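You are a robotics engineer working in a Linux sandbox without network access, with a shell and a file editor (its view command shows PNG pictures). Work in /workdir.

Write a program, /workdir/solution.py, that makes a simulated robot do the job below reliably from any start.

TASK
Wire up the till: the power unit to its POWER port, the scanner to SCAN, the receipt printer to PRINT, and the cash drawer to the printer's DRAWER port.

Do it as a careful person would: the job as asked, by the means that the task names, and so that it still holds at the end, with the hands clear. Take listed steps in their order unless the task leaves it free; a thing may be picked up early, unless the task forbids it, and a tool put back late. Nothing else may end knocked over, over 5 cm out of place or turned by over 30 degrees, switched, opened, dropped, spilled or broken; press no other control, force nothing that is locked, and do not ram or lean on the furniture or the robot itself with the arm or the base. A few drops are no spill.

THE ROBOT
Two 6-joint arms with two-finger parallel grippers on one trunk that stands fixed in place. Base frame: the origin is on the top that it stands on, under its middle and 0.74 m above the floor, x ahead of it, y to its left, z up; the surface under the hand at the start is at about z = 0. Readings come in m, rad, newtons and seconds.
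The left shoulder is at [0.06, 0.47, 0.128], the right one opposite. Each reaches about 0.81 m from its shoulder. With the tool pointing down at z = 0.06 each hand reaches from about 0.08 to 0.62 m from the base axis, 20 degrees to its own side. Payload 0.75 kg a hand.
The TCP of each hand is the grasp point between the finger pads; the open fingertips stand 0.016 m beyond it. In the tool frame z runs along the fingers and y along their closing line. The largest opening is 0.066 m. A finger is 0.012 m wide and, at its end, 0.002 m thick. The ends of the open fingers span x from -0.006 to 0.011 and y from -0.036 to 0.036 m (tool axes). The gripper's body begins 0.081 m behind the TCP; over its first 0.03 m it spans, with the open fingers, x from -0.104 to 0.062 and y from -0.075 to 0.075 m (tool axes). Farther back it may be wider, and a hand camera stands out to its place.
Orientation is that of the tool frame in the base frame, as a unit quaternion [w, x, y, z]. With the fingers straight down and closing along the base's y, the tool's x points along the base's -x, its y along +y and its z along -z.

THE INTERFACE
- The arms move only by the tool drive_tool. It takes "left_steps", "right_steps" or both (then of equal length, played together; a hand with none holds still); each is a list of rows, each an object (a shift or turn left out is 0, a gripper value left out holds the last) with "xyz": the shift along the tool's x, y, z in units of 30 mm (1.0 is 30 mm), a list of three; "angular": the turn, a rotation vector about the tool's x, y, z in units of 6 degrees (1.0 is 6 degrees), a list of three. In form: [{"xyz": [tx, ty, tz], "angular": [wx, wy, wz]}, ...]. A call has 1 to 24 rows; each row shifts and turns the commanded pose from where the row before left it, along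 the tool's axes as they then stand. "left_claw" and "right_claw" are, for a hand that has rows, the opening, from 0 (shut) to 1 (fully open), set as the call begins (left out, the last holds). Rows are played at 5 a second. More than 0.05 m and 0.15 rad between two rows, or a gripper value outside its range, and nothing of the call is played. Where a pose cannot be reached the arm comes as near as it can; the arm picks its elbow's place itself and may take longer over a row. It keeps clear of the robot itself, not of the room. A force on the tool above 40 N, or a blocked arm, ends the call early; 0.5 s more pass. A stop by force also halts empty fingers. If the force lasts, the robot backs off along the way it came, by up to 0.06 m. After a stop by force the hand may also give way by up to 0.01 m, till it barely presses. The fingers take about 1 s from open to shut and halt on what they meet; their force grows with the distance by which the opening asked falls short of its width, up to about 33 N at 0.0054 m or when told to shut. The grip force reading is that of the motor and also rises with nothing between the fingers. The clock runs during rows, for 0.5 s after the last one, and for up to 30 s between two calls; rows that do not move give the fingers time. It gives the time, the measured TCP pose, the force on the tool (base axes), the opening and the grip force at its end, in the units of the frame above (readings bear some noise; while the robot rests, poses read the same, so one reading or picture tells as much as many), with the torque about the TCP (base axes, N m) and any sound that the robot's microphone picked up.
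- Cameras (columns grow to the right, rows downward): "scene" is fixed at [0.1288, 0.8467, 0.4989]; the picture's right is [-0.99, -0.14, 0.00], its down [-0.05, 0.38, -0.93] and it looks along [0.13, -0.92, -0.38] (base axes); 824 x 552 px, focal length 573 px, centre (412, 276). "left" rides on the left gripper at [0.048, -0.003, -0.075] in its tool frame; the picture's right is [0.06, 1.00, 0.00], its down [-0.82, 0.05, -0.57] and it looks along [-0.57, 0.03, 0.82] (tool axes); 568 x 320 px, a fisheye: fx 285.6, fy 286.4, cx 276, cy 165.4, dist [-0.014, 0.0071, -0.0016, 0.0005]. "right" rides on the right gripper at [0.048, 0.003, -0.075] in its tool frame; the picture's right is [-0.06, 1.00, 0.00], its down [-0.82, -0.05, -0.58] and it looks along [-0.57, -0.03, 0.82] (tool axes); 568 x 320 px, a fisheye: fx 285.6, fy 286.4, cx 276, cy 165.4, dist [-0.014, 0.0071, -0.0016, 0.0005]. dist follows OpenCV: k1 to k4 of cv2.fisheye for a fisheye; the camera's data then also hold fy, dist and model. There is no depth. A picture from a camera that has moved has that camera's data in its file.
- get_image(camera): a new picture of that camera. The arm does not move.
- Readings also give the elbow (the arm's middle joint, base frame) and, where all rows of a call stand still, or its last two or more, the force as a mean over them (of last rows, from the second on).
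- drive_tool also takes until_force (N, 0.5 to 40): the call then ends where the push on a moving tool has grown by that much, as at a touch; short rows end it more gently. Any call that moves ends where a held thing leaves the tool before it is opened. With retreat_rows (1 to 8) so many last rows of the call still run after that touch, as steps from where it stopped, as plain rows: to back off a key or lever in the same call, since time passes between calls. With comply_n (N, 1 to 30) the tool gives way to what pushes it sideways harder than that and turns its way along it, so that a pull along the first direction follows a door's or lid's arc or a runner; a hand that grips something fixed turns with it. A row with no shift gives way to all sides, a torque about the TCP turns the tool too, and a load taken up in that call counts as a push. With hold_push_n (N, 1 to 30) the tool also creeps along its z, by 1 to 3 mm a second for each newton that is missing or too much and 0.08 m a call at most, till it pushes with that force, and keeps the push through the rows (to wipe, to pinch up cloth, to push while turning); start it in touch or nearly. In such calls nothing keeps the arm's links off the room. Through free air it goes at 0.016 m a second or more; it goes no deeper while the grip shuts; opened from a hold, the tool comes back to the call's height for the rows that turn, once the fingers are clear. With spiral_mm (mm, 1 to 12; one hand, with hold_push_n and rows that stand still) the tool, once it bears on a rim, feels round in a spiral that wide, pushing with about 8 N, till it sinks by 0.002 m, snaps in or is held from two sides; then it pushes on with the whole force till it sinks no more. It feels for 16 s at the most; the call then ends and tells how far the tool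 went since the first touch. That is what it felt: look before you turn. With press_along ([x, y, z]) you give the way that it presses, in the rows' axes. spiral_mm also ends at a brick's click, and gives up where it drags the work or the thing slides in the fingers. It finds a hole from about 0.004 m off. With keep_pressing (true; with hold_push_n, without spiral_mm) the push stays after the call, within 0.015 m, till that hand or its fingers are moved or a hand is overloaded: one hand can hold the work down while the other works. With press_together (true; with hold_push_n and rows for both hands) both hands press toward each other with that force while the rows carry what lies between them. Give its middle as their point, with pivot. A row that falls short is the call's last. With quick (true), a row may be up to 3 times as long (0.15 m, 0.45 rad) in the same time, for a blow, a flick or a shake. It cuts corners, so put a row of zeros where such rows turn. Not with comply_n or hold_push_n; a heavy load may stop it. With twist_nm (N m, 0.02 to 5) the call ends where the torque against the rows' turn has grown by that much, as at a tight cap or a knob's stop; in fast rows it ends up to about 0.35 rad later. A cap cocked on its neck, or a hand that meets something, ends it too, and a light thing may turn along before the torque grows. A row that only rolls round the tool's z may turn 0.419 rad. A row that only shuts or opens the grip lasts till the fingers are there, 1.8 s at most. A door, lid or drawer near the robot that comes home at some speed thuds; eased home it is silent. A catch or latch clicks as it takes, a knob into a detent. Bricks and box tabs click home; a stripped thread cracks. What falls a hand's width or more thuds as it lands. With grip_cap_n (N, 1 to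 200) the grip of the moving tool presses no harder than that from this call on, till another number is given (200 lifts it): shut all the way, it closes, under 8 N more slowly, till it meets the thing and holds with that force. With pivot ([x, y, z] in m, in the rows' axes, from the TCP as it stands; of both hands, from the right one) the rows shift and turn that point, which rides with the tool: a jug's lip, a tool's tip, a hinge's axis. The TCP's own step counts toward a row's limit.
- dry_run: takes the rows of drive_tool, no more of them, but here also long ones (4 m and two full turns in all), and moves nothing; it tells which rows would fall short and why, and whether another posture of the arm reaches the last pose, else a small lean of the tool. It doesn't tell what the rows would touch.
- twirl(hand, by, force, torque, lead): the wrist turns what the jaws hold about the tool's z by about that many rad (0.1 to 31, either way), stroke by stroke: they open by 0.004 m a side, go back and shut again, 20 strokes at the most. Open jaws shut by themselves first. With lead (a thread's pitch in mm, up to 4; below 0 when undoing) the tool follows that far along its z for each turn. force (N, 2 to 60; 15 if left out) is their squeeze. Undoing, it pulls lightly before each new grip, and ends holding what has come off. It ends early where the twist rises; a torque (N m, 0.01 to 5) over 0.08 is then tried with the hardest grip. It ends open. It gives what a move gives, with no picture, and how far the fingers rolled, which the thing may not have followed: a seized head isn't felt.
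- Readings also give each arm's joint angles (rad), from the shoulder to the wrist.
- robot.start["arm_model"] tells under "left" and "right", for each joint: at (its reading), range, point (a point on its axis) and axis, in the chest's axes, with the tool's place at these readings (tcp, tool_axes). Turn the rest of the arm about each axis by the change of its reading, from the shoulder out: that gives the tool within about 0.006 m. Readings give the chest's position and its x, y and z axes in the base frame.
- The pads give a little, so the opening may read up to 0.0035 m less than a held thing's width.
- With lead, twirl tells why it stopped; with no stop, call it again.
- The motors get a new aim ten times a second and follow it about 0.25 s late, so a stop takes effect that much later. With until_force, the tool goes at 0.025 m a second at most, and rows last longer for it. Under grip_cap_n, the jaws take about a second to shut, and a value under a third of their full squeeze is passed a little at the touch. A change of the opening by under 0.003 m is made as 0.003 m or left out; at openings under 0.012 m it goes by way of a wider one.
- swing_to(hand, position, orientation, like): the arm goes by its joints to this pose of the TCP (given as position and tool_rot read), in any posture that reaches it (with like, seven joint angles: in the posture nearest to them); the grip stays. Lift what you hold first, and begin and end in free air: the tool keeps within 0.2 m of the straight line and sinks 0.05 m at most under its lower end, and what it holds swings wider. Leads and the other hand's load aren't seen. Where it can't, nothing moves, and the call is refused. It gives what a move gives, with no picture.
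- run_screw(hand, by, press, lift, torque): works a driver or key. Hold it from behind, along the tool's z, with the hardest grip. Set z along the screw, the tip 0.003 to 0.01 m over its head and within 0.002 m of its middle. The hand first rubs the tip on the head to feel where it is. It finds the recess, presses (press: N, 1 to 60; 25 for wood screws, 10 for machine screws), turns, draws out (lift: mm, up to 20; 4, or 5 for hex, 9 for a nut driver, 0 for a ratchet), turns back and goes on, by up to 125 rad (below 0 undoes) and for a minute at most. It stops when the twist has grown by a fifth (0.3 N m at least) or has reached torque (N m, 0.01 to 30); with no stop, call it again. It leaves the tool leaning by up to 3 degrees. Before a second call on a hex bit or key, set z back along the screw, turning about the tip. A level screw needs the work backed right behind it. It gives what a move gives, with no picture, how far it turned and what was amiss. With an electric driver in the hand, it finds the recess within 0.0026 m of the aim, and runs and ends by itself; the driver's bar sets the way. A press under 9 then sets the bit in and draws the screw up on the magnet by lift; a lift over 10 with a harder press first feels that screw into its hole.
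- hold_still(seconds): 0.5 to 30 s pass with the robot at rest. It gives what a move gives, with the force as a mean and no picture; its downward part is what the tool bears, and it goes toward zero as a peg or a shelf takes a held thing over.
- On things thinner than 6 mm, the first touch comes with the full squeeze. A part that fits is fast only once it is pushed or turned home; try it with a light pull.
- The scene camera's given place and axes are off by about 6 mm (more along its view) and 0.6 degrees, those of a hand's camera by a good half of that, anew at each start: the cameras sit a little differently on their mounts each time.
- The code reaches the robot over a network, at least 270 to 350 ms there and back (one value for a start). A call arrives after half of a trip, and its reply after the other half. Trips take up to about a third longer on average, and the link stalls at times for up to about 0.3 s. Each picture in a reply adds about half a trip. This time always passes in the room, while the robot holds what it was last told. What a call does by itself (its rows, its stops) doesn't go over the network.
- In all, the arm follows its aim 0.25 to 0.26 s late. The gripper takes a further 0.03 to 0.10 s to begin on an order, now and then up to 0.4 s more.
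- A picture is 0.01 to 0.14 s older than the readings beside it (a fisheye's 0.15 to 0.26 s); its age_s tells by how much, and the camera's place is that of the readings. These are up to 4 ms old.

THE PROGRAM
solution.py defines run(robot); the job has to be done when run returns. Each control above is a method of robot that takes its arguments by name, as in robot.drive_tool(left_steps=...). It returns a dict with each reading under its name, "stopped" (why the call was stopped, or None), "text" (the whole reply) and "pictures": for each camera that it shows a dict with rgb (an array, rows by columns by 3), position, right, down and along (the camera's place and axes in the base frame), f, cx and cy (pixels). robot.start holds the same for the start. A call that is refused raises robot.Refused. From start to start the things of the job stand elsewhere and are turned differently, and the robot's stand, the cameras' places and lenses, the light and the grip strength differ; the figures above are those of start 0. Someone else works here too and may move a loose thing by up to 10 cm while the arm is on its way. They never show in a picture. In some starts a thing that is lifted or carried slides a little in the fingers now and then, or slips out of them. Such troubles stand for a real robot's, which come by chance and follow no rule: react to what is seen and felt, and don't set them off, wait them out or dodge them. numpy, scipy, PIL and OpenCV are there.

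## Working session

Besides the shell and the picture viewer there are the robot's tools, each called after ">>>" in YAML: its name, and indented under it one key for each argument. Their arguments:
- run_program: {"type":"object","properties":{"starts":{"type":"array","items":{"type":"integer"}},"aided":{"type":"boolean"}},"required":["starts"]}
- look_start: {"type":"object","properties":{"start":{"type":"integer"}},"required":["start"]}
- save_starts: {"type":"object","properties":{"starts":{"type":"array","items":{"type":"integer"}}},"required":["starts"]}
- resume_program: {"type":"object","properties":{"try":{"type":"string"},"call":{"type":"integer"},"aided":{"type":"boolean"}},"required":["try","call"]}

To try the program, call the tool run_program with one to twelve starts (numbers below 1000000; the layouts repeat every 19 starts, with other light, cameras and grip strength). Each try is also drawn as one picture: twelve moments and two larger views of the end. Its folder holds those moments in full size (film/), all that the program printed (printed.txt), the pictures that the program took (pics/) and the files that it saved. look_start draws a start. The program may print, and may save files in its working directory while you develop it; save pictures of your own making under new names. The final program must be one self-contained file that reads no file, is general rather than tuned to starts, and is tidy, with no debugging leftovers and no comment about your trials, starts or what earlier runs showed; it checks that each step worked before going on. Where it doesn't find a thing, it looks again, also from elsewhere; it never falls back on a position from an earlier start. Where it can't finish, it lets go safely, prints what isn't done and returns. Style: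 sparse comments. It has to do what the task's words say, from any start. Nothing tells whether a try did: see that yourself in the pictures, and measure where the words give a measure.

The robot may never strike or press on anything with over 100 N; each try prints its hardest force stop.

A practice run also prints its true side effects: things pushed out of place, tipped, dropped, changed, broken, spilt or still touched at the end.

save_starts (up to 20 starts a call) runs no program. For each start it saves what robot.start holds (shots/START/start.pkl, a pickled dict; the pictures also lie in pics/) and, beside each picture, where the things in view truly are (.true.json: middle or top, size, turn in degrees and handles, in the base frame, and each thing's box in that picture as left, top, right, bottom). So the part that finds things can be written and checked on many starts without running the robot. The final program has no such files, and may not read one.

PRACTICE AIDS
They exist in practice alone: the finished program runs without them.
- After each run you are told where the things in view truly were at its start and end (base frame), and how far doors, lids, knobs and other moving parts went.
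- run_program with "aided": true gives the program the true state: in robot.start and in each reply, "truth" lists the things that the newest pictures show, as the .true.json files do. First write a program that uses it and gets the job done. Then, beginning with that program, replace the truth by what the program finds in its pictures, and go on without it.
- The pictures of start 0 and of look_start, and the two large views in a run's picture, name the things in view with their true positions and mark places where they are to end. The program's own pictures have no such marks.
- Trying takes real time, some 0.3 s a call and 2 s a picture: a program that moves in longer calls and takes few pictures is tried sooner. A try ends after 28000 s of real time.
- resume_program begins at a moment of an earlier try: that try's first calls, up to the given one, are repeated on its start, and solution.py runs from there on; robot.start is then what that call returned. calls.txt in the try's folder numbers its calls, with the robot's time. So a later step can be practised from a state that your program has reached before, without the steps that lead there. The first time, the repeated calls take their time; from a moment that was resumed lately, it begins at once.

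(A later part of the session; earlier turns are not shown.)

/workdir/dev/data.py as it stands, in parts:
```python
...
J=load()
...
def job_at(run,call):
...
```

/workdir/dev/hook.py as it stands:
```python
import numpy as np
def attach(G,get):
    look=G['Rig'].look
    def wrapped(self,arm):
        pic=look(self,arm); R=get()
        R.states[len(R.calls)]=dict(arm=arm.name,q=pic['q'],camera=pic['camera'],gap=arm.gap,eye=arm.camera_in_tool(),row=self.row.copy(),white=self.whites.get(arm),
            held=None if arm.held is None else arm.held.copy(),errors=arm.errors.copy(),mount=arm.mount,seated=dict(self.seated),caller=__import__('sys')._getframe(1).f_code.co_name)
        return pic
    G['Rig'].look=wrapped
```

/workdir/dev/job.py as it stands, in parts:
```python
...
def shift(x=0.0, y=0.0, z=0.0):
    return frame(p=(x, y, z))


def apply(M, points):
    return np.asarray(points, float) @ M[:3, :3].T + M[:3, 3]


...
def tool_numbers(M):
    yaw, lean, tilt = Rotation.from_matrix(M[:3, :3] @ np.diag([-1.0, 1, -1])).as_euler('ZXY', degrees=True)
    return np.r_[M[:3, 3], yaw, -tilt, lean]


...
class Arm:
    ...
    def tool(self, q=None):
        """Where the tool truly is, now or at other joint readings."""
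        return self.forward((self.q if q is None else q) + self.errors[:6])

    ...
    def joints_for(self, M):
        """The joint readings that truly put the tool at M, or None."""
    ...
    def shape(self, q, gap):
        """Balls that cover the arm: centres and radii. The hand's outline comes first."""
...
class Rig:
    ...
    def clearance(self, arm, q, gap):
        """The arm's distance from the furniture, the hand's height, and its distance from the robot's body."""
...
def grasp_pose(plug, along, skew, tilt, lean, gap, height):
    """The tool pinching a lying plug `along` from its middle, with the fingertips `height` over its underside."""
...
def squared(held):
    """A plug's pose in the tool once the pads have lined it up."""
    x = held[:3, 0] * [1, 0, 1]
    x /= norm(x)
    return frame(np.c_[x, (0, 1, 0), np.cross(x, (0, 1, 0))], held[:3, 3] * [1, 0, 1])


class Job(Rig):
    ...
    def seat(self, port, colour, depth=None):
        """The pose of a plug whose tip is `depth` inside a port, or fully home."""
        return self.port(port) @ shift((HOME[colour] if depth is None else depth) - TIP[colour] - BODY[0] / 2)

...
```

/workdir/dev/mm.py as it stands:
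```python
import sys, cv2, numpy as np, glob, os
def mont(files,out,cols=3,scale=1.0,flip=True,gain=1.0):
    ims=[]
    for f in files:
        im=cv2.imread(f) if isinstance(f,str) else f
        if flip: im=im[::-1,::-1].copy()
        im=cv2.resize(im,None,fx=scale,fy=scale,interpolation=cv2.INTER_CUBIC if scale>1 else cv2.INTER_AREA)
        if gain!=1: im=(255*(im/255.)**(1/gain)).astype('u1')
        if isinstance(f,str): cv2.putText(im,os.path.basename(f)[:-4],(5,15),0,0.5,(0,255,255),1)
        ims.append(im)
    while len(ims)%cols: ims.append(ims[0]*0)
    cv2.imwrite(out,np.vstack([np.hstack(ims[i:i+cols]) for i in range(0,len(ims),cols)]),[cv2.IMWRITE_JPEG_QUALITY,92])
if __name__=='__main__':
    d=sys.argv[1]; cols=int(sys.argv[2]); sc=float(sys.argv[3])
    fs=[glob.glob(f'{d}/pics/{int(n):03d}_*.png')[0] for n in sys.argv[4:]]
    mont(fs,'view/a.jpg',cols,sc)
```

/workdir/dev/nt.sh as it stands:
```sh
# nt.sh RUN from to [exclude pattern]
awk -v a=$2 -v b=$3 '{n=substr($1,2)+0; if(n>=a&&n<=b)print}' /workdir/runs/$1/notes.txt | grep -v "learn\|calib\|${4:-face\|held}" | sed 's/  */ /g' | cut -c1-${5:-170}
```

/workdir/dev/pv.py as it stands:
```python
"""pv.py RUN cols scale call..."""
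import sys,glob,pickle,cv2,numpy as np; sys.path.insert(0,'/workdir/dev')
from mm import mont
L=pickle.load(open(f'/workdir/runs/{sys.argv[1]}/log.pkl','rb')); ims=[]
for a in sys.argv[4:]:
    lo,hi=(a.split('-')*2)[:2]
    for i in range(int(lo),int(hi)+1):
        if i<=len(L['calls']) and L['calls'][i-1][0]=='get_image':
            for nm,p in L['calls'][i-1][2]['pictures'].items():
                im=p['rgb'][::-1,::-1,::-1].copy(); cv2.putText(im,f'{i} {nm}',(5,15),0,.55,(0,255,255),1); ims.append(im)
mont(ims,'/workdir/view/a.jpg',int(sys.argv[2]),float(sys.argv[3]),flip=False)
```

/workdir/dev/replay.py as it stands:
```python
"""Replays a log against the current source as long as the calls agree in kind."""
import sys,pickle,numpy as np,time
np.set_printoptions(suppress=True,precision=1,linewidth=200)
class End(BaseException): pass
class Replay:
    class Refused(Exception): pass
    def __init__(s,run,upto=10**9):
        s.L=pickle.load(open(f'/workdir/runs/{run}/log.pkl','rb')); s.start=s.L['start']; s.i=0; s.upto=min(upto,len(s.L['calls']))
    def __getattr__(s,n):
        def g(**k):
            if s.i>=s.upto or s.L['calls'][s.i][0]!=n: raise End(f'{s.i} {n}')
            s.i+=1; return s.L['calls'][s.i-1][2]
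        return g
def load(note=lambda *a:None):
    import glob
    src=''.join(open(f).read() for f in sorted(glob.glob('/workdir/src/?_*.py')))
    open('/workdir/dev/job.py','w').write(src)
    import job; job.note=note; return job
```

View /workdir/view/a.jpg

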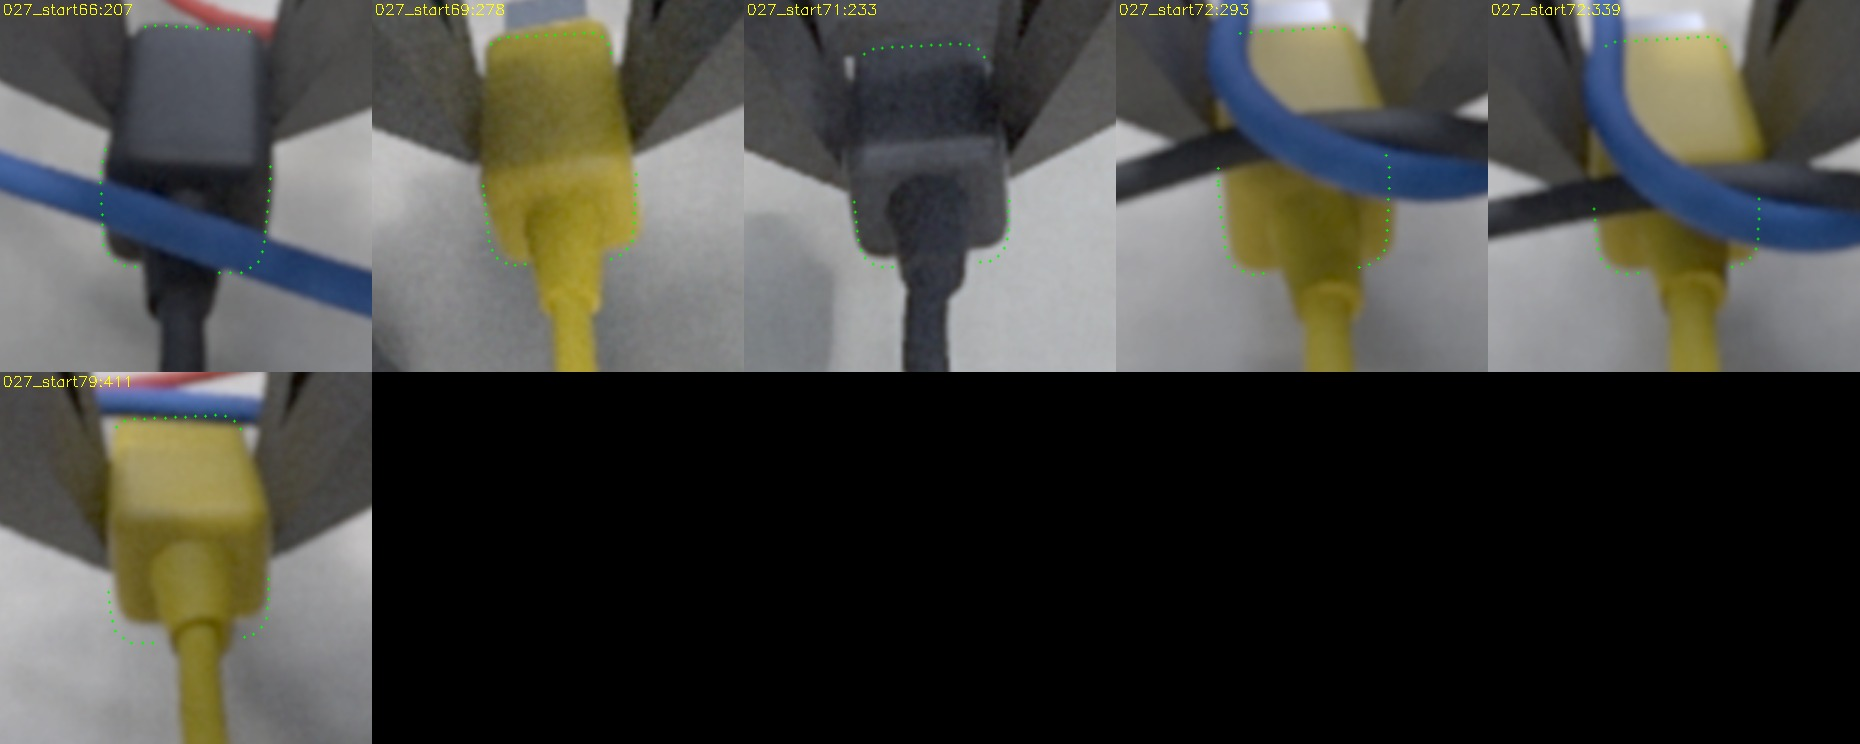

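```bash
cd /workdir; grep "\] home " runs/0*/notes.txt | sed 's/\[ */[/g; s/  */ /g' | awk '{x=$4; gsub(/\[/,"",x); if (x+0<-0.9 && x+0>-5.6) print}' | cut -c6-120; cd dev; sh nt.sh 027_start67 110 150 'face' 200; python3 st.py 027_start67 | head -20
```

```text
017_start41/notes.txt:[322] home PRINT [-1. -0.4 -0.3 -0. 1.5 9.7] 42 0.6269
017_start45/notes.txt:[344] home PRINTER [-1. -0.7 -0.5 -5.3 15.9 15.1] 67 1
023_start47/notes.txt:[216] home PRINTER [-2.9 0.2 -0.1 -0. 1.5 1.3] 12 0.1765
023_start47/notes.txt:[218] home PRINTER [-5.3 0.1 -0.1 0. 2.5 1. ] 11 0.1746
023_start47/notes.txt:[240] home PRINTER [-3.1 -0. -0.1 0.1 1.9 -1.2] 11 0.1594
023_start47/notes.txt:[242] home PRINTER [-5.4 -0.3 -0.1 -0.6 2.5 0.9] 11 0.1746
023_start47/notes.txt:[267] home PRINTER [-3.1 0.1 -0.1 -0.1 1.7 1.8] 12 0.1765
023_start47/notes.txt:[269] home PRINTER [-5.4 -0.2 -0.1 -0.2 2.5 -0.4] 11 0.1746
023_start48/notes.txt:[232] home PRINTER [-3.2 -0.2 -0.1 -0.1 2. 0.3] 11 0.1594
023_start48/notes.txt:[290] home PRINTER [-3.2 -0.1 -0.1 0. 1.9 -1.2] 11 0.1594
023_start48/notes.txt:[347] home PRINTER [-3.4 0.3 -0.1 -0. 2.3 2.1] 11 0.1618
023_start49/notes.txt:[192] home PRINTER [-3.3 -0.3 -0.1 -0.1 1.8 -0.9] 11 0.1618
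023_start49/notes.txt:[217] home PRINTER [-3.3 -0.3 -0.1 -0.2 1.7 0.1] 11 0.1618
023_start49/notes.txt:[241] home PRINTER [-3.6 -0.3 -0.1 0. 2.4 -2.2] 11 0.1618
023_start52/notes.txt:[244] home PRINTER [-3.1 -0.3 -0.1 0. 1.7 -1.6] 11 0.1618
023_start52/notes.txt:[246] home PRINTER [-5.4 -0.2 -0.1 -0.2 2.1 -0.1] 11 0.1746
023_start52/notes.txt:[277] home PRINTER [-3. -0.2 -0.1 -0.1 1.5 -0.5] 11 0.1618
023_start52/notes.txt:[279] home PRINTER [-5.4 -0.1 -0.1 -0.4 1.7 1.8] 11 0.1719
023_start52/notes.txt:[310] home PRINTER [-3.1 -0.3 -0.1 0. 1.7 -2.2] 11 0.1618
023_start52/notes.txt:[312] home PRINTER [-5.4 -0.2 -0.1 -0.1 1.7 -1. ] 11 0.1746
024_start54/notes.txt:[330] home SCANNER [-1. -0. -0.5 -0.2 9.4 5.9] 68 1
024_start55/notes.txt:[285] home DRAWER [-4.1 -0.7 -0.6 0.6 13.2 14.5] 68 1
024_start58/notes.txt:[419] home PRINT [-3.6 -0.1 -0.1 -0.1 2.3 -0. ] 11 0.1618
024_start59/notes.txt:[328] home OUT [-1. 0.1 -0.3 0. 9.6 -6.6] 68 1
024_start59/notes.txt:[334] home SCAN [-1.1 0.2 -0.5 0.4 6.2 -2.7] 68 1
024_start62/notes.txt:[63] home OUT [-1.2 -0.2 -0.2 -0.5 12.3 7.2] 67 1
024_start62/notes.txt:[241] home PRINT [-1.2 0.2 -0.4 0.5 12.6 0.9] 40 0.597
024_start62/notes.txt:[326] home OUT [-1.4 -0.2 -0.3 0.1 14.6 6.5] 67 1
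024_start62/notes.txt:[353] home PRINT [-1.1 -0.2 -0.3 0.6 1. 12.9] 46 0.6765
026_start58/notes.txt:[66] home PRINTER [-1.1 -1.5 -0.2 -1.9 15.1 49. ] 53 0.791
027_start68/notes.txt:[329] home SCAN [-1.1 -1.5 -0.2 -0.6 15.2 65. ] 68 1
027_start69/notes.txt:[370] home PRINT [-1.5 -0.4 -0.2 0.2 2.1 14.5] 43 0.6324
027_start70/notes.txt:[320] home OUT [-1.1 -0. -0.3 -0.4 9.7 1.2] 65 0.9559
027_start72/notes.txt:[410] home OUT [-1.2 -0.1 -0.3 0.6 17.5 -3.2] 68 1
027_start79/notes.txt:[169] home SCANNER [-1. 0.1 -0.4 -0.7 6.7 2.7] 69 1
027_start79/notes.txt:[397] home LOCK [-1.5 0. -0.3 1.2 10.9 -5.7] 67 1
[113] hover [ 0.6 -0.1 0. -15.8 -14.1 11. ] 0.9701
[116] descent [ 1.2 -0.1 0.2] [ 1. -0.6 2.6]
[117] gap 0.0158
[119] held False 0.0158 wide [ 0.4 0.7 3.1 4. -36.8 -0.4] 34 1 near [ 0.1 0.7 0. 0.2 -0.6 -0.1] 11 0
[119] slid [ 0.4 0.7 3.1 4. -36.8 -0.4] 34
[119] hold 34 0 0.0158
[124] held False 0.0158 wide [-0.3 -0.1 0.1 3.4 18.4 1.6] 34 1 near [-0.1 -0.1 -0.1 0.9 7.1 0.2] 33 0
[124] tip [-24.3 -5.6 3.9 -13.4 8.4 -8.4]
[126] held False 0.0158 wide [-0. 0. -0. 5.1 6.7 2.1] 34 1 near [ 0.1 0. -0.1 1.2 3.4 0.4] 33 0
[126] tip [-11.2 -0.5 -0.5 -2. 4.1 -2.6]
[128] held False 0.0158 wide [ -0.1 0. 0.5 -0.2 -46.9 1.6] 30 0.8824 near [ -0.3 -0. 0.6 -0.3 -10. 0.2] 33 0
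[128] tip [-5.5 0.5 1.1 4.4 -9. 2.3]
[129] tip [-1.5 -1. 1.2 1.8 -8.6 3.8]
[130] tip [ -1.7 -1.4 1.1 0.9 -12.8 -0.3]
[131] TROUBLE stopped in row 9 (left hand): the force on the tool passed its limit at 42 N (the readings are from after the stop); the commanded pose is now the measured one
[137] home SCANNER [-0. -0. 0. 0. 0. 0.] 0 0
[139] home SCANNER [-5.8 -0. -0.1 -0.1 2.2 0.4] 6 0.09524
[141] home SCANNER [-7.9 -0. -0.2 0.1 8.5 -1. ] 9 0.1525
[141] TROUBLE no plug is home in SCANNER
[143] options [(2.3, 'l', [0.327, 0.273], 16, 'SCANNER'), (18.0, 'r', [0.327, 0.273], 16, 'SCANNER'), (9.6, 'l', [0.214, -0.103], -87, 'SCAN'), (10.5, 'r', [0.214, -0.103], -87, 'SCAN')]
[145] grasp blue SCANNER left [327.8 273.7 5.1] 15.75 0.003318 [15.7 32. 0. ]
[148] hover [ 0.9 -0.6 0.5 2.3 -24.6 0.5] 1
67 62 SNAP press 20 [12.1
67 97 SNAP press 20 [12.7
67 131 l  [-0.027, -0.033, -0.038, -0.04, -0.042] 0.037 0.019 stopped in row 9 (left hand): the force on th
67 168 SNAP press 20 [12.4
67 205 SNAP press 18.86 [12.6
67 274 SNAP press 20 [12.7
67 340 SNAP press 16.26 [12.5
67 373 SNAP press 20 [14.9
67 407 SNAP press 20 [15.3
```

```bash
cd /workdir/dev; sh nt.sh 027_start66 195 330 'face\|held\|tip\|press' 200; python3 st.py 027_start66 | head -20
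```

```text
[197] grasp black PRINT left [211.4 104.4 6. ] 101.5 1.622 [101.5 32. 0. ]
[200] hover [ 1.9 -0.3 -0.1 -7.2 -38.5 7.2] 0.8615
[203] descent [-1.1 -1.5 1.4] [ 2.9 -6. -0.7]
[204] descent [-0.9 0.2 0.2] [ 1.5 -4.3 -1.4]
[205] gap 0.0158
[207] hold 28 0.1893 0.0158
[207] TROUBLE the fingers do not hold the plug alone and squarely
[213] options [(11.4, 'l', [0.212, 0.104], 101, 'PRINT'), (11.8, 'r', [0.212, 0.104], 101, 'PRINT'), (22.0, 'l', [0.277, -0.342], -79, 'PRINTER'), (9.7, 'r', [0.277, -0.342], -79, 'PRINTER')]
[216] grasp black PRINTER right [ 276.9 -341.2 5.2] -80.73 1.667 [-80.7 24. 8. ]
[219] hover [ 1.4 0.2 0.1 18.7 2. 3.1] 1
[222] descent [0.9 0.2 0.1] [-0.1 0.7 2.5]
[223] gap 0.0158
[225] hold 31 0 0.0158
[245] home PRINTER [ 0.2 -0.1 -0.6 0.8 20.6 -6.7] 67 1
[249] options [(5.9, 'l', [0.214, 0.101], 99, 'PRINT'), (6.3, 'r', [0.214, 0.101], 99, 'PRINT')]
[251] grasp black PRINT left [213.3 101.7 5.5] 99.72 0.7924 [99.7 32. 0. ]
[254] hover [ 1.5 0.3 0.4 -5.9 -28.1 2.4] 0.8308
[257] descent [-0.4 0.5 -0. ] [ 1.8 -7.5 -1.8]
[258] gap 0
[258] TROUBLE the fingers missed the plug
[262] options [(12.3, 'l', [0.208, 0.149], 146, 'PRINT'), (9.0, 'r', [0.208, 0.149], 146, 'PRINT')]
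[268] grasp black PRINT right [207.2 148.6 6.6] 145.8 3.656 [145.8 32. -8. ]
[271] hover [ 1.3 0.2 0.6 -13.3 -44.7 -0. ] 0.9242
[274] descent [3. 0.8 3.1] [-1.1 -3.5 1.5]
[275] descent [ 0.6 0.1 -3.7] [2. 3.2 1.6]
[284] options [(11.0, 'l', [0.179, 0.155], 162, 'PRINT'), (10.7, 'r', [0.179, 0.155], 162, 'PRINT')]
[288] grasp black PRINT right [178.9 155.2 9.7] 162.7 3.858 [162.7 32. -16. ]
[291] hover [ 3.7 -0.8 -3.1 201.2 38.5 -41.4] 0.6462
[294] descent [1.4 0.5 3.5] [-1.5 -4.6 0.9]
[295] descent [ 0.3 0.6 -0.8] [0.6 3.6 1. ]
[296] gap 0.0158
[298] hold 37 0 0.0158
[321] home PRINT [ 0.2 0.3 -0.2 -0. 8.9 -4.8] 49 0.7101
[323] options [(16.7, 'l', [0.192, 0.009], 107, 'DRAWER'), (8.1, 'r', [0.192, 0.009], 107, 'DRAWER'), (21.2, 'l', [0.261, -0.434], -84, 'LOCK'), (5.3, 'r', [0.261, -0.434], -84, 'LOCK')]
[329] grasp yellow LOCK right [ 261.2 -435.1 3.4] -87.7 0.899 [-75.7 32. 0. ]
66 80 SNAP press 20 [12.
66 115 SNAP press 20 [11.3
66 152 SNAP press 20 [12.3
66 185 SNAP press 20 [11.9
66 240 SNAP press 20 [12.3
66 276 r  [0.008, 0.008, 0.008, 0.008, 0.008] 0.023 0.007 stopped in row 2 (right hand): the held thing
66 316 SNAP press 16.28 [13.
66 355 SNAP press 20 [15.7
66 390 SNAP press 20 [15.9
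```

```bash
cd /workdir/dev; python3 - <<'Q'
import pickle,numpy as np
np.set_printoptions(suppress=True,precision=4,linewidth=200)
L=pickle.load(open('/workdir/runs/027_start67/log.pkl','rb'))
for i in range(120,137):
    c=L['calls'][i-1]
    if c[0]=='drive_tool':
        k=[k for k in c[1] if k.endswith('steps')][0]
        r=c[2]; print(i,len(c[1][k]),np.sum([s['xyz'] for s in c[1][k]],0)*30,r['left_position'],r['left_ft_force'],r['left_finger_gap'],r['left_joint angles'],r['time'])
    else: print(i,c[0])
print(L['calls'][130][2]['text'][:900])
Q
python3 pv.py 027_start67 3 1 124-128 137-143
```

```text
120 2 [ -7.6921   2.3751 -19.9358] [0.1435, 0.221, 0.06] [0.4, 0.6, -3.3] 0.0158 [1.204, 0.117, 0.0, 2.075, 0.059, 1.339, 2.969] 216.8
121 24 [-64.4719 -97.8827  16.0751] [0.2651, 0.2433, 0.0666] [1.0, -4.6, -0.9] 0.0158 [1.077, -0.019, 0.0, 2.218, -0.45, 0.99, 1.89] 222.5
122 10 [-50.6861  -3.9298  17.471 ] [0.3182, 0.2569, 0.0678] [2.0, -3.0, -0.9] 0.0158 [0.843, -0.089, 0.0, 2.306, -0.428, 0.663, 1.19] 225.3
123 2 [ 0.5939  0.8211 21.5162] [0.3251, 0.2551, 0.0542] [0.0, -0.1, 1.8] 0.0158 [0.822, -0.045, 0.0, 2.313, -0.44, 0.595, 1.19] 226.5
124 get_image
125 6 [-14.5199   1.0637   6.4078] [0.3385, 0.2601, 0.0492] [-2.3, 2.1, 0.8] 0.0158 [0.785, -0.014, 0.0, 2.299, -0.464, 0.574, 1.183] 229.2
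126 get_image
127 4 [-5.7977  0.281   2.1762] [0.3445, 0.2611, 0.0498] [-3.3, 1.9, 0.6] 0.0158 [0.775, -0.002, 0.0, 2.283, -0.468, 0.581, 1.176] 231.5
128 get_image
129 4 [-3.7756 -0.4392  2.5432] [0.3486, 0.2597, 0.05] [-4.3, 2.3, 2.2] 0.0158 [0.768, 0.007, 0.0, 2.271, -0.468, 0.579, 1.173] 233.7
130 9 [-0.1448  0.7201  0.9503] [0.3483, 0.2594, 0.0498] [-5.6, 1.9, 1.4] 0.0158 [0.77, 0.007, 0.0, 2.272, -0.471, 0.576, 1.173] 236.4
131 9 [-0.3288  0.9854  0.9465] [0.337, 0.2591, 0.049] [-0.3, -0.6, -0.2] 0.0158 [0.791, -0.012, 0.0, 2.297, -0.459, 0.581, 1.208] 239.1
132 3 [12.2763  1.2959 -5.7913] [0.3263, 0.2614, 0.0473] [3.0, -2.2, -1.3] 0.0158 [0.815, -0.033, 0.0, 2.327, -0.475, 0.585, 1.244] 240.5
133 4 [10.8743  1.8333 23.0696] [0.3256, 0.2602, 0.0277] [0.8, -0.3, 1.9] 0.0158 [0.819, 0.021, 0.0, 2.351, -0.539, 0.517, 1.321] 242.2
134 3 [-0.  0.  0.] [0.3242, 0.2592, 0.0267] [1.2, -0.3, 1.7] 0.0268 [0.819, 0.021, 0.0, 2.354, -0.527, 0.506, 1.309] 243.8
135 5 [ -4.265   -2.3802 -46.7613] [0.3076, 0.2658, 0.0637] [1.0, -0.2, -2.7] 0.0268 [0.85, -0.119, 0.0, 2.353, -0.433, 0.654, 1.223] 245.6
136 3 [-39.8602   0.363   -5.5128] [0.3403, 0.2648, 0.0863] [-3.4, 2.2, -0.6] 0.0398 [0.709, -0.047, 0.0, 2.145, -0.178, 0.841, 0.845] 247.0
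time: 239.1
left_position: [0.337, 0.2591, 0.049]
left_tool_rot: [0.199, -0.033, 0.979, -0.032]
left_ft_force: [-0.3, -0.6, -0.2]
left_moment: [-0.04, 0.0, 0.04]
left_finger_gap: 0.0158
left_finger_force: 33.3
left_joint angles: [0.791, -0.012, 0.0, 2.297, -0.459, 0.581, 1.208]
left_elbow: [0.099, 0.43, 0.429]
right_position: [0.3003, -0.4545, 0.2167]
right_tool_rot: [-0.007, -0.007, 1.0, -0.003]
right_ft_force: [0.8, 0.2, 0.4]
right_moment: [0.0, -0.02, 0.0]
right_finger_gap: 0.0661
right_finger_force: 0.0
right_joint angles: [0.068, -0.38, 0.0, 1.993, -0.003, 1.545, 0.054]
right_elbow: [0.004, -0.4741, 0.4291]
left joints allow a turn about the tool's z of: [4.189, -1.745]
chest position: [0.0001, -0.0002, 0.1281]
chest axes: [[1.0, -0.0001, 0.0], [0.0001, 1.0, 0.0], [0.0, 0.0, 1.0]]
stops so far: 1, the hardest at 42 N
stopped in row 9 (left hand): the force on the tool passed its lim
```

View /workdir/view/a.jpg

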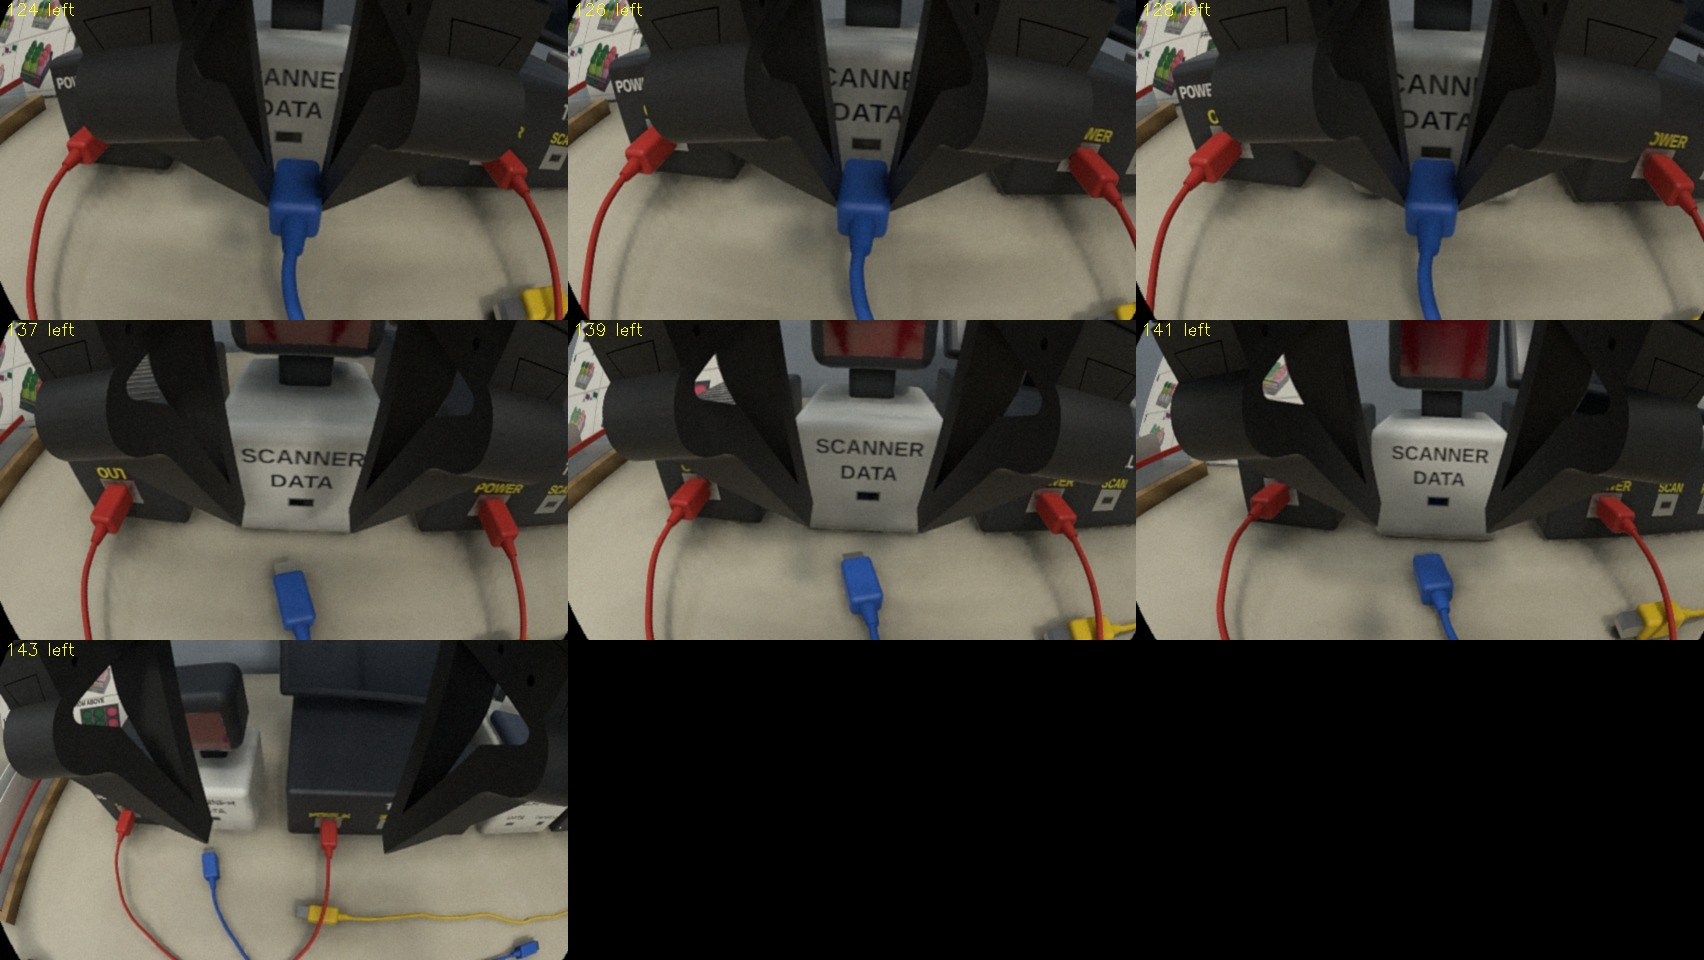

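```bash
cd /workdir/dev; python3 - <<'Q'
from data import *
np.set_printoptions(suppress=True,precision=1,linewidth=200)
job,L=job_at('027_start67',130); a=job.left
print(J.tool_numbers(a.tool())*[1000,1000,1000,1,1,1], job.clearance(a,a.q,a.gap)*1000)
c,r=a.shape(a.q,a.gap); P=J.apply(J.inv(job.row),c)*1000; P[:,2]=c[:,2]*1000
for k in np.argsort(-P[:,0]-r*1000)[:14]: print(k,P[k],r[k])
print(a.errors*1000)
print(L['calls'][130][2]['text'][880:1500])
for t in L['start']['truth']: print({k:v for k,v in t.items() if k not in('box',)})
Q
grep -h "tip\|press" /workdir/runs/027_start67/notes.txt | sed -n 25,45p | cut -c1-150; ls /workdir/runs/027_start67 /workdir/runs/027_start67/film
```

```text
[345.5 270.2  46.7   0.4  22.4  -0.1] [  2.7  28.8 166.7]
70 [ 27.1 171.8 202.2] 0.0
74 [ 27.  193.8 202.2] 0.0
78 [ 27.  215.8 202.1] 0.0
71 [ 25.  171.8 186.3] 0.0
75 [ 25.  193.8 186.2] 0.0
79 [ 24.9 215.8 186.1] 0.0
72 [ 21.6 171.8 170.8] 0.0
76 [ 21.6 193.8 170.7] 0.0
80 [ 21.6 215.8 170.7] 0.0
73 [-14.6 171.7 172.1] 0.0
77 [-14.6 193.7 172. ] 0.0
81 [-14.7 215.7 172. ] 0.0
23 [-18.2 159.6  97. ] 0.0
9 [-18.3 227.4  96.9] 0.0
[ -7.9   2.8   0.7   4.1  47.  -54.    1.8   0.6  -4.7  -3.    0.7  -0.1]
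 tool passed its limit at 42 N (the readings are from after the stop); the commanded pose is now the measured one
{'name': 'red lead', 'centre': [0.323, 0.064, 0.003], 'corners': [[0.307, 0.264, 0.008], [0.338, -0.136, 0.008], [0.338, -0.136, 0.008], [0.307, 0.264, 0.008]], 'top_z': 0.008}
{'name': 'red plug', 'centre': [0.306, 0.288, 0.008], 'size': [0.017, 0.015, 0.05], 'yaw': 4.0, 'tilt': 90, 'foot_top_z': [0.0, 0.015]}
{'name': 'red plug', 'centre': [0.34, -0.16, 0.008], 'size': [0.017, 0.015, 0.05], 'yaw': -176.0, 'tilt': 90, 'foot_top_z': [0.0, 0.015]}
{'name': 'yellow lead', 'centre': [0.267, -0.075, 0.003], 'corners': [[0.249, -0.276, 0.008], [0.249, -0.276, 0.008], [0.286, 0.125, 0.008], [0.286, 0.125, 0.008]], 'top_z': 0.008}
{'name': 'yellow plug', 'centre': [0.289, 0.15, 0.008], 'size': [0.017, 0.015, 0.054], 'yaw': -5.0, 'tilt': 90, 'foot_top_z': [0.0, 0.015]}
{'name': 'yellow plug', 'centre': [0.246, -0.3, 0.008], 'size': [0.017, 0.015, 0.054], 'yaw': 175.0, 'tilt': 90, 'foot_top_z': [0.0, 0.015]}
{'name': 'blue lead', 'centre': [0.191, 0.011, 0.003], 'corners': [[0.151, 0.208, 0.008], [0.231, -0.186, 0.008], [0.231, -0.186, 0.008], [0.151, 0.208, 0.008]], 'top_z': 0.008}
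{'name': 'blue plug', 'centre': [0.147, 0.23, 0.008], 'size': [0.017, 0.015, 0.05], 'yaw': 11.0, 'tilt': 90, 'foot_top_z': [0.0, 0.015]}
{'name': 'blue plug', 'centre': [0.236, -0.209, 0.008], 'size': [0.017, 0.015, 0.05], 'yaw': -169.0, 'tilt': 90, 'foot_top_z': [0.0, 0.015]}
{'name': 'black lead', 'centre': [0.109, -0.02, 0.003], 'corners': [[0.056, 0.174, 0.008], [0.162, -0.214, 0.008], [0.162, -0.214, 0.008], [0.056, 0.174, 0.008]], 'top_z': 0.008}
{'name': 'black plug', 'centre': [0.05, 0.196, 0.008], 'size': [0.017, 0.015, 0.05], 'yaw': 15.0, 'tilt': 90, 'foot_top_z': [0.0, 0.015]}
{'name': 'black plug', 'centre': [0.168, -0.236, 0.008], 'size': [0.017, 0.015, 0.05], 'yaw': -165.0, 'tilt': 90, 'foot_top_z': [0.0, 0.015]}
[158] tip [-23.   -2.5   2.8  -3.1   0.9  -8. ]
[160] tip [-10.5  -1.    1.1  -3.3  -4.3  -9.1]
[162] tip [-6.6 -0.4  0.3 -2.2 -3.5  2.5]
[163] tip [-0.9 -0.4  0.1 -0.9 -2.5  4.9]
[164] press 0 [3.4 0.  0.2] [-5.4  2.4  2.1] False
[165] press 6 [4.6 0.1 0. ] [-9.4  2.1  0.4] False
[166] press 11 [6.9 0.4 0.3] [-16.5   2.6   3.4] False
[167] press 16 [8.3 0.5 0.3] [-24.6   2.    5.9] False
[168] press 20 [12.4  1.2  0. ] [-21.    0.1  -1.4] True
[193] tip [-23.9  -1.4   1.8   1.1  -9.7 -12.7]
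[195] tip [-12.3  -1.3  -0.7  -1.2  12.7   2.8]
[197] tip [ -5.3  -1.5   0.9  -1.6 -15.1  -8.6]
[198] tip [ -1.8   1.5  -0.5   4.5 -14.7  -0.7]
[199] tip [ -0.6   1.6  -0.1   5.  -14.5  -2.7]
[200] tip [ -1.4   0.1   0.    5.1 -16.6  -2.6]
[201] press 0 [ 3.2 -0.4 -0.4] [-4.4  5.2  0.8] False
[202] press 6 [ 3.3  0.1 -0.5] [-11.4   4.7   3.7] False
[203] press 11 [ 5.5  1.5 -0.4] [-16.8   5.9   3.2] False
[204] press 16 [ 7.9  1.9 -0.8] [-22.2   4.2   2.2] False
[205] press 18.86 [12.6  2.1 -0.8] [-22.9   4.3   0.6] True
[263] tip [-22.9  -1.7  -0.6 -22.8  -7.    6.7]
/workdir/runs/027_start67:
calls.txt
film
film.png
log.pkl
notes.txt
printed.txt
solution.py

/workdir/runs/027_start67/film:
00_0s.png
01_41s.png
02_70s.png
03_104s.png
04_134s.png
05_189s.png
06_236s.png
07_333s.png
08_417s.png
09_582s.png
10_680s.png
11_790s.png
```

```bash
cd /workdir/dev; python3 - <<'Q'
from data import *
np.set_printoptions(suppress=True,precision=1,linewidth=200)
job,L=job_at('027_start67',130); job.seated={}
for row in (0.381,0.281):
  job.row[0,3]=row
  for c,*ports in J.LEADS:
    for port in ports:
        job.seated={p:'red' for p in J.PORTS if p!=port}
        for a in job.arms:
            out=[]
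            for tilt in (16,20,24,28,32,36,40):
                plug=J.shift(0.2,0,J.LYING); g=J.grasp_pose(plug,-0.003,0,tilt,0,0.027,0.002); held=J.squared(J.inv(g)@plug)
                path=[a.joints_for(job.seat(port,c,d)@J.inv(held)) for d in (-0.022,-0.002,J.HOME[c])]
                out.append('   -  ' if any(q is None for q in path) else '%6.1f'%(1000*min(job.clearance(a,q,0.028)[0] for q in path)))
            print(row,port.ljust(8),a.name[0],*out)
Q
grep -h "grasp " /workdir/runs/02[47]*/notes.txt | grep SCANNER | sed 's/  */ /g' | cut -c1-120
```

```text
0.381 OUT      l    0.8    4.0    7.3    7.6    7.6    7.6    7.7
0.381 OUT      r    -      -      -      -      -      -      -  
0.381 POWER    l    0.8    4.2    7.6    7.6    7.6    7.6    7.7
0.381 POWER    r    -      -      -      -      -      -      -  
0.381 SCANNER  l   -6.3   -1.7    2.2    5.4    7.6    7.6    7.7
0.381 SCANNER  r    -      -      -      -      -      -      -  
0.381 SCAN     l    0.8    4.2    7.6    7.6    7.6    7.6    7.7
0.381 SCAN     r    -      -      7.6    7.6    7.6    7.6    7.7
0.381 PRINTER  l    -      -      -      -      -      -      -  
0.381 PRINTER  r   -1.1    3.2    7.3    7.6    7.6    7.6    7.7
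0.381 PRINT    l    0.8    4.2    7.6    7.6    7.6    7.6    7.7
0.381 PRINT    r    0.8    4.2    7.6    7.6    7.6    7.6    7.7
0.381 LOCK     l    -      -      -      -      -      -      -  
0.381 LOCK     r    0.8    3.9    7.3    7.6    7.6    7.6    7.7
0.381 DRAWER   l    -      -      -      -      -      -      -  
0.381 DRAWER   r   -1.1    3.2    7.3    7.6    7.6    7.6    7.7
0.281 OUT      l    0.8    4.0    7.3    7.6    7.6    7.6    7.7
0.281 OUT      r    -      -      -      -      -      -      -  
0.281 POWER    l    0.8    4.2    7.6    7.6    7.6    7.6    7.7
0.281 POWER    r    -      -      -      -      -      -      -  
0.281 SCANNER  l   -6.3   -1.7    2.2    5.4    7.6    7.6    7.7
0.281 SCANNER  r    -      -      -      -      -      -      -  
0.281 SCAN     l    0.8    4.2    7.6    7.6    7.6    7.6    7.7
0.281 SCAN     r    0.8    4.2    7.6    7.6    7.6    7.6    7.7
0.281 PRINTER  l    -      3.2    7.3    7.6    7.6    7.6    7.7
0.281 PRINTER  r   -1.1    3.2    7.3    7.6    7.6    7.6    7.7
0.281 PRINT    l    0.8    4.2    7.6    7.6    7.6    7.6    7.7
0.281 PRINT    r    0.8    4.2    7.6    7.6    7.6    7.6    7.7
0.281 LOCK     l    -      -      -      -      -      -      -  
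0.281 LOCK     r    0.8    3.9    7.3    7.6    7.6    7.6    7.7
0.281 DRAWER   l    -      -      -      -      -      -      -  
0.281 DRAWER   r   -1.1    3.2    7.3    7.6    7.6    7.6    7.7
[107] grasp blue SCANNER left [192.8 227.3 6.7] 102 0.8571 [90. 32. 0.]
[108] grasp blue SCANNER left [165.1 318.1 6.2] 97.9 0 [97.9 32. 0. ]
[103] grasp blue SCANNER left [347.9 323.4 5.4] 77.69 1.974 [65.7 32. -8. ]
[110] grasp blue SCANNER left [222.6 180.9 6.1] 100.9 1.042 [100.9 32. 0. ]
[109] grasp blue SCANNER left [250.5 369.2 5.6] 63.71 2.667 [63.7 32. 0. ]
[104] grasp blue SCANNER left [215.4 326.8 6.1] 88.5 1.97 [88.5 32. 0. ]
[124] grasp blue SCANNER left [145.9 332. 5.6] 62.8 2.111 [62.8 32. 0. ]
[108] grasp blue SCANNER left [229.2 176.3 6.1] 111.2 2.902 [99.2 32. 0. ]
[103] grasp blue SCANNER left [249.5 240. 5.5] 85.19 0.0009454 [85.2 32. 0. ]
[110] grasp blue SCANNER left [257.1 233.6 5.3] 83.49 0.0008918 [83.5 32. 0. ]
[131] grasp blue SCANNER left [239.6 286.5 5.3] 88.37 2.312 [88.4 32. 0. ]
[167] grasp blue SCANNER left [354.8 292.7 5.3] 26.3 0.9695 [26.3 32. 0. ]
[105] grasp blue SCANNER left [199.3 244.4 5.6] 94.29 2.895 [94.3 32. 0. ]
[127] grasp blue SCANNER left [169.1 229.2 5.5] 114.7 3.902 [114.7 32. 8. ]
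[109] grasp blue SCANNER left [138.5 232.6 5.4] 101.4 1.667 [101.4 24. 8. ]
[145] grasp blue SCANNER left [327.8 273.7 5.1] 15.75 0.003318 [15.7 32. 0. ]
[109] grasp blue SCANNER left [282.5 313.3 6.5] 74.21 0 [74.2 32. 0. ]
[124] grasp blue SCANNER left [231.9 341.1 5.1] 63.87 3.093 [63.9 32. 0. ]
[110] grasp blue SCANNER left [258.8 318.4 5.6] 97.39 2.032 [97.4 32. 0. ]
[100] grasp blue SCANNER left [269.4 324. 5.2] 95.27 0 [95.3 32. 0. ]
[105] grasp blue SCANNER left [267.8 265.4 5.3] 83.06 0 [83.1 32. 0. ]
[123] grasp blue SCANNER left [145.2 330.9 6.8] 63.23 3 [63.2 32. 0. ]
```

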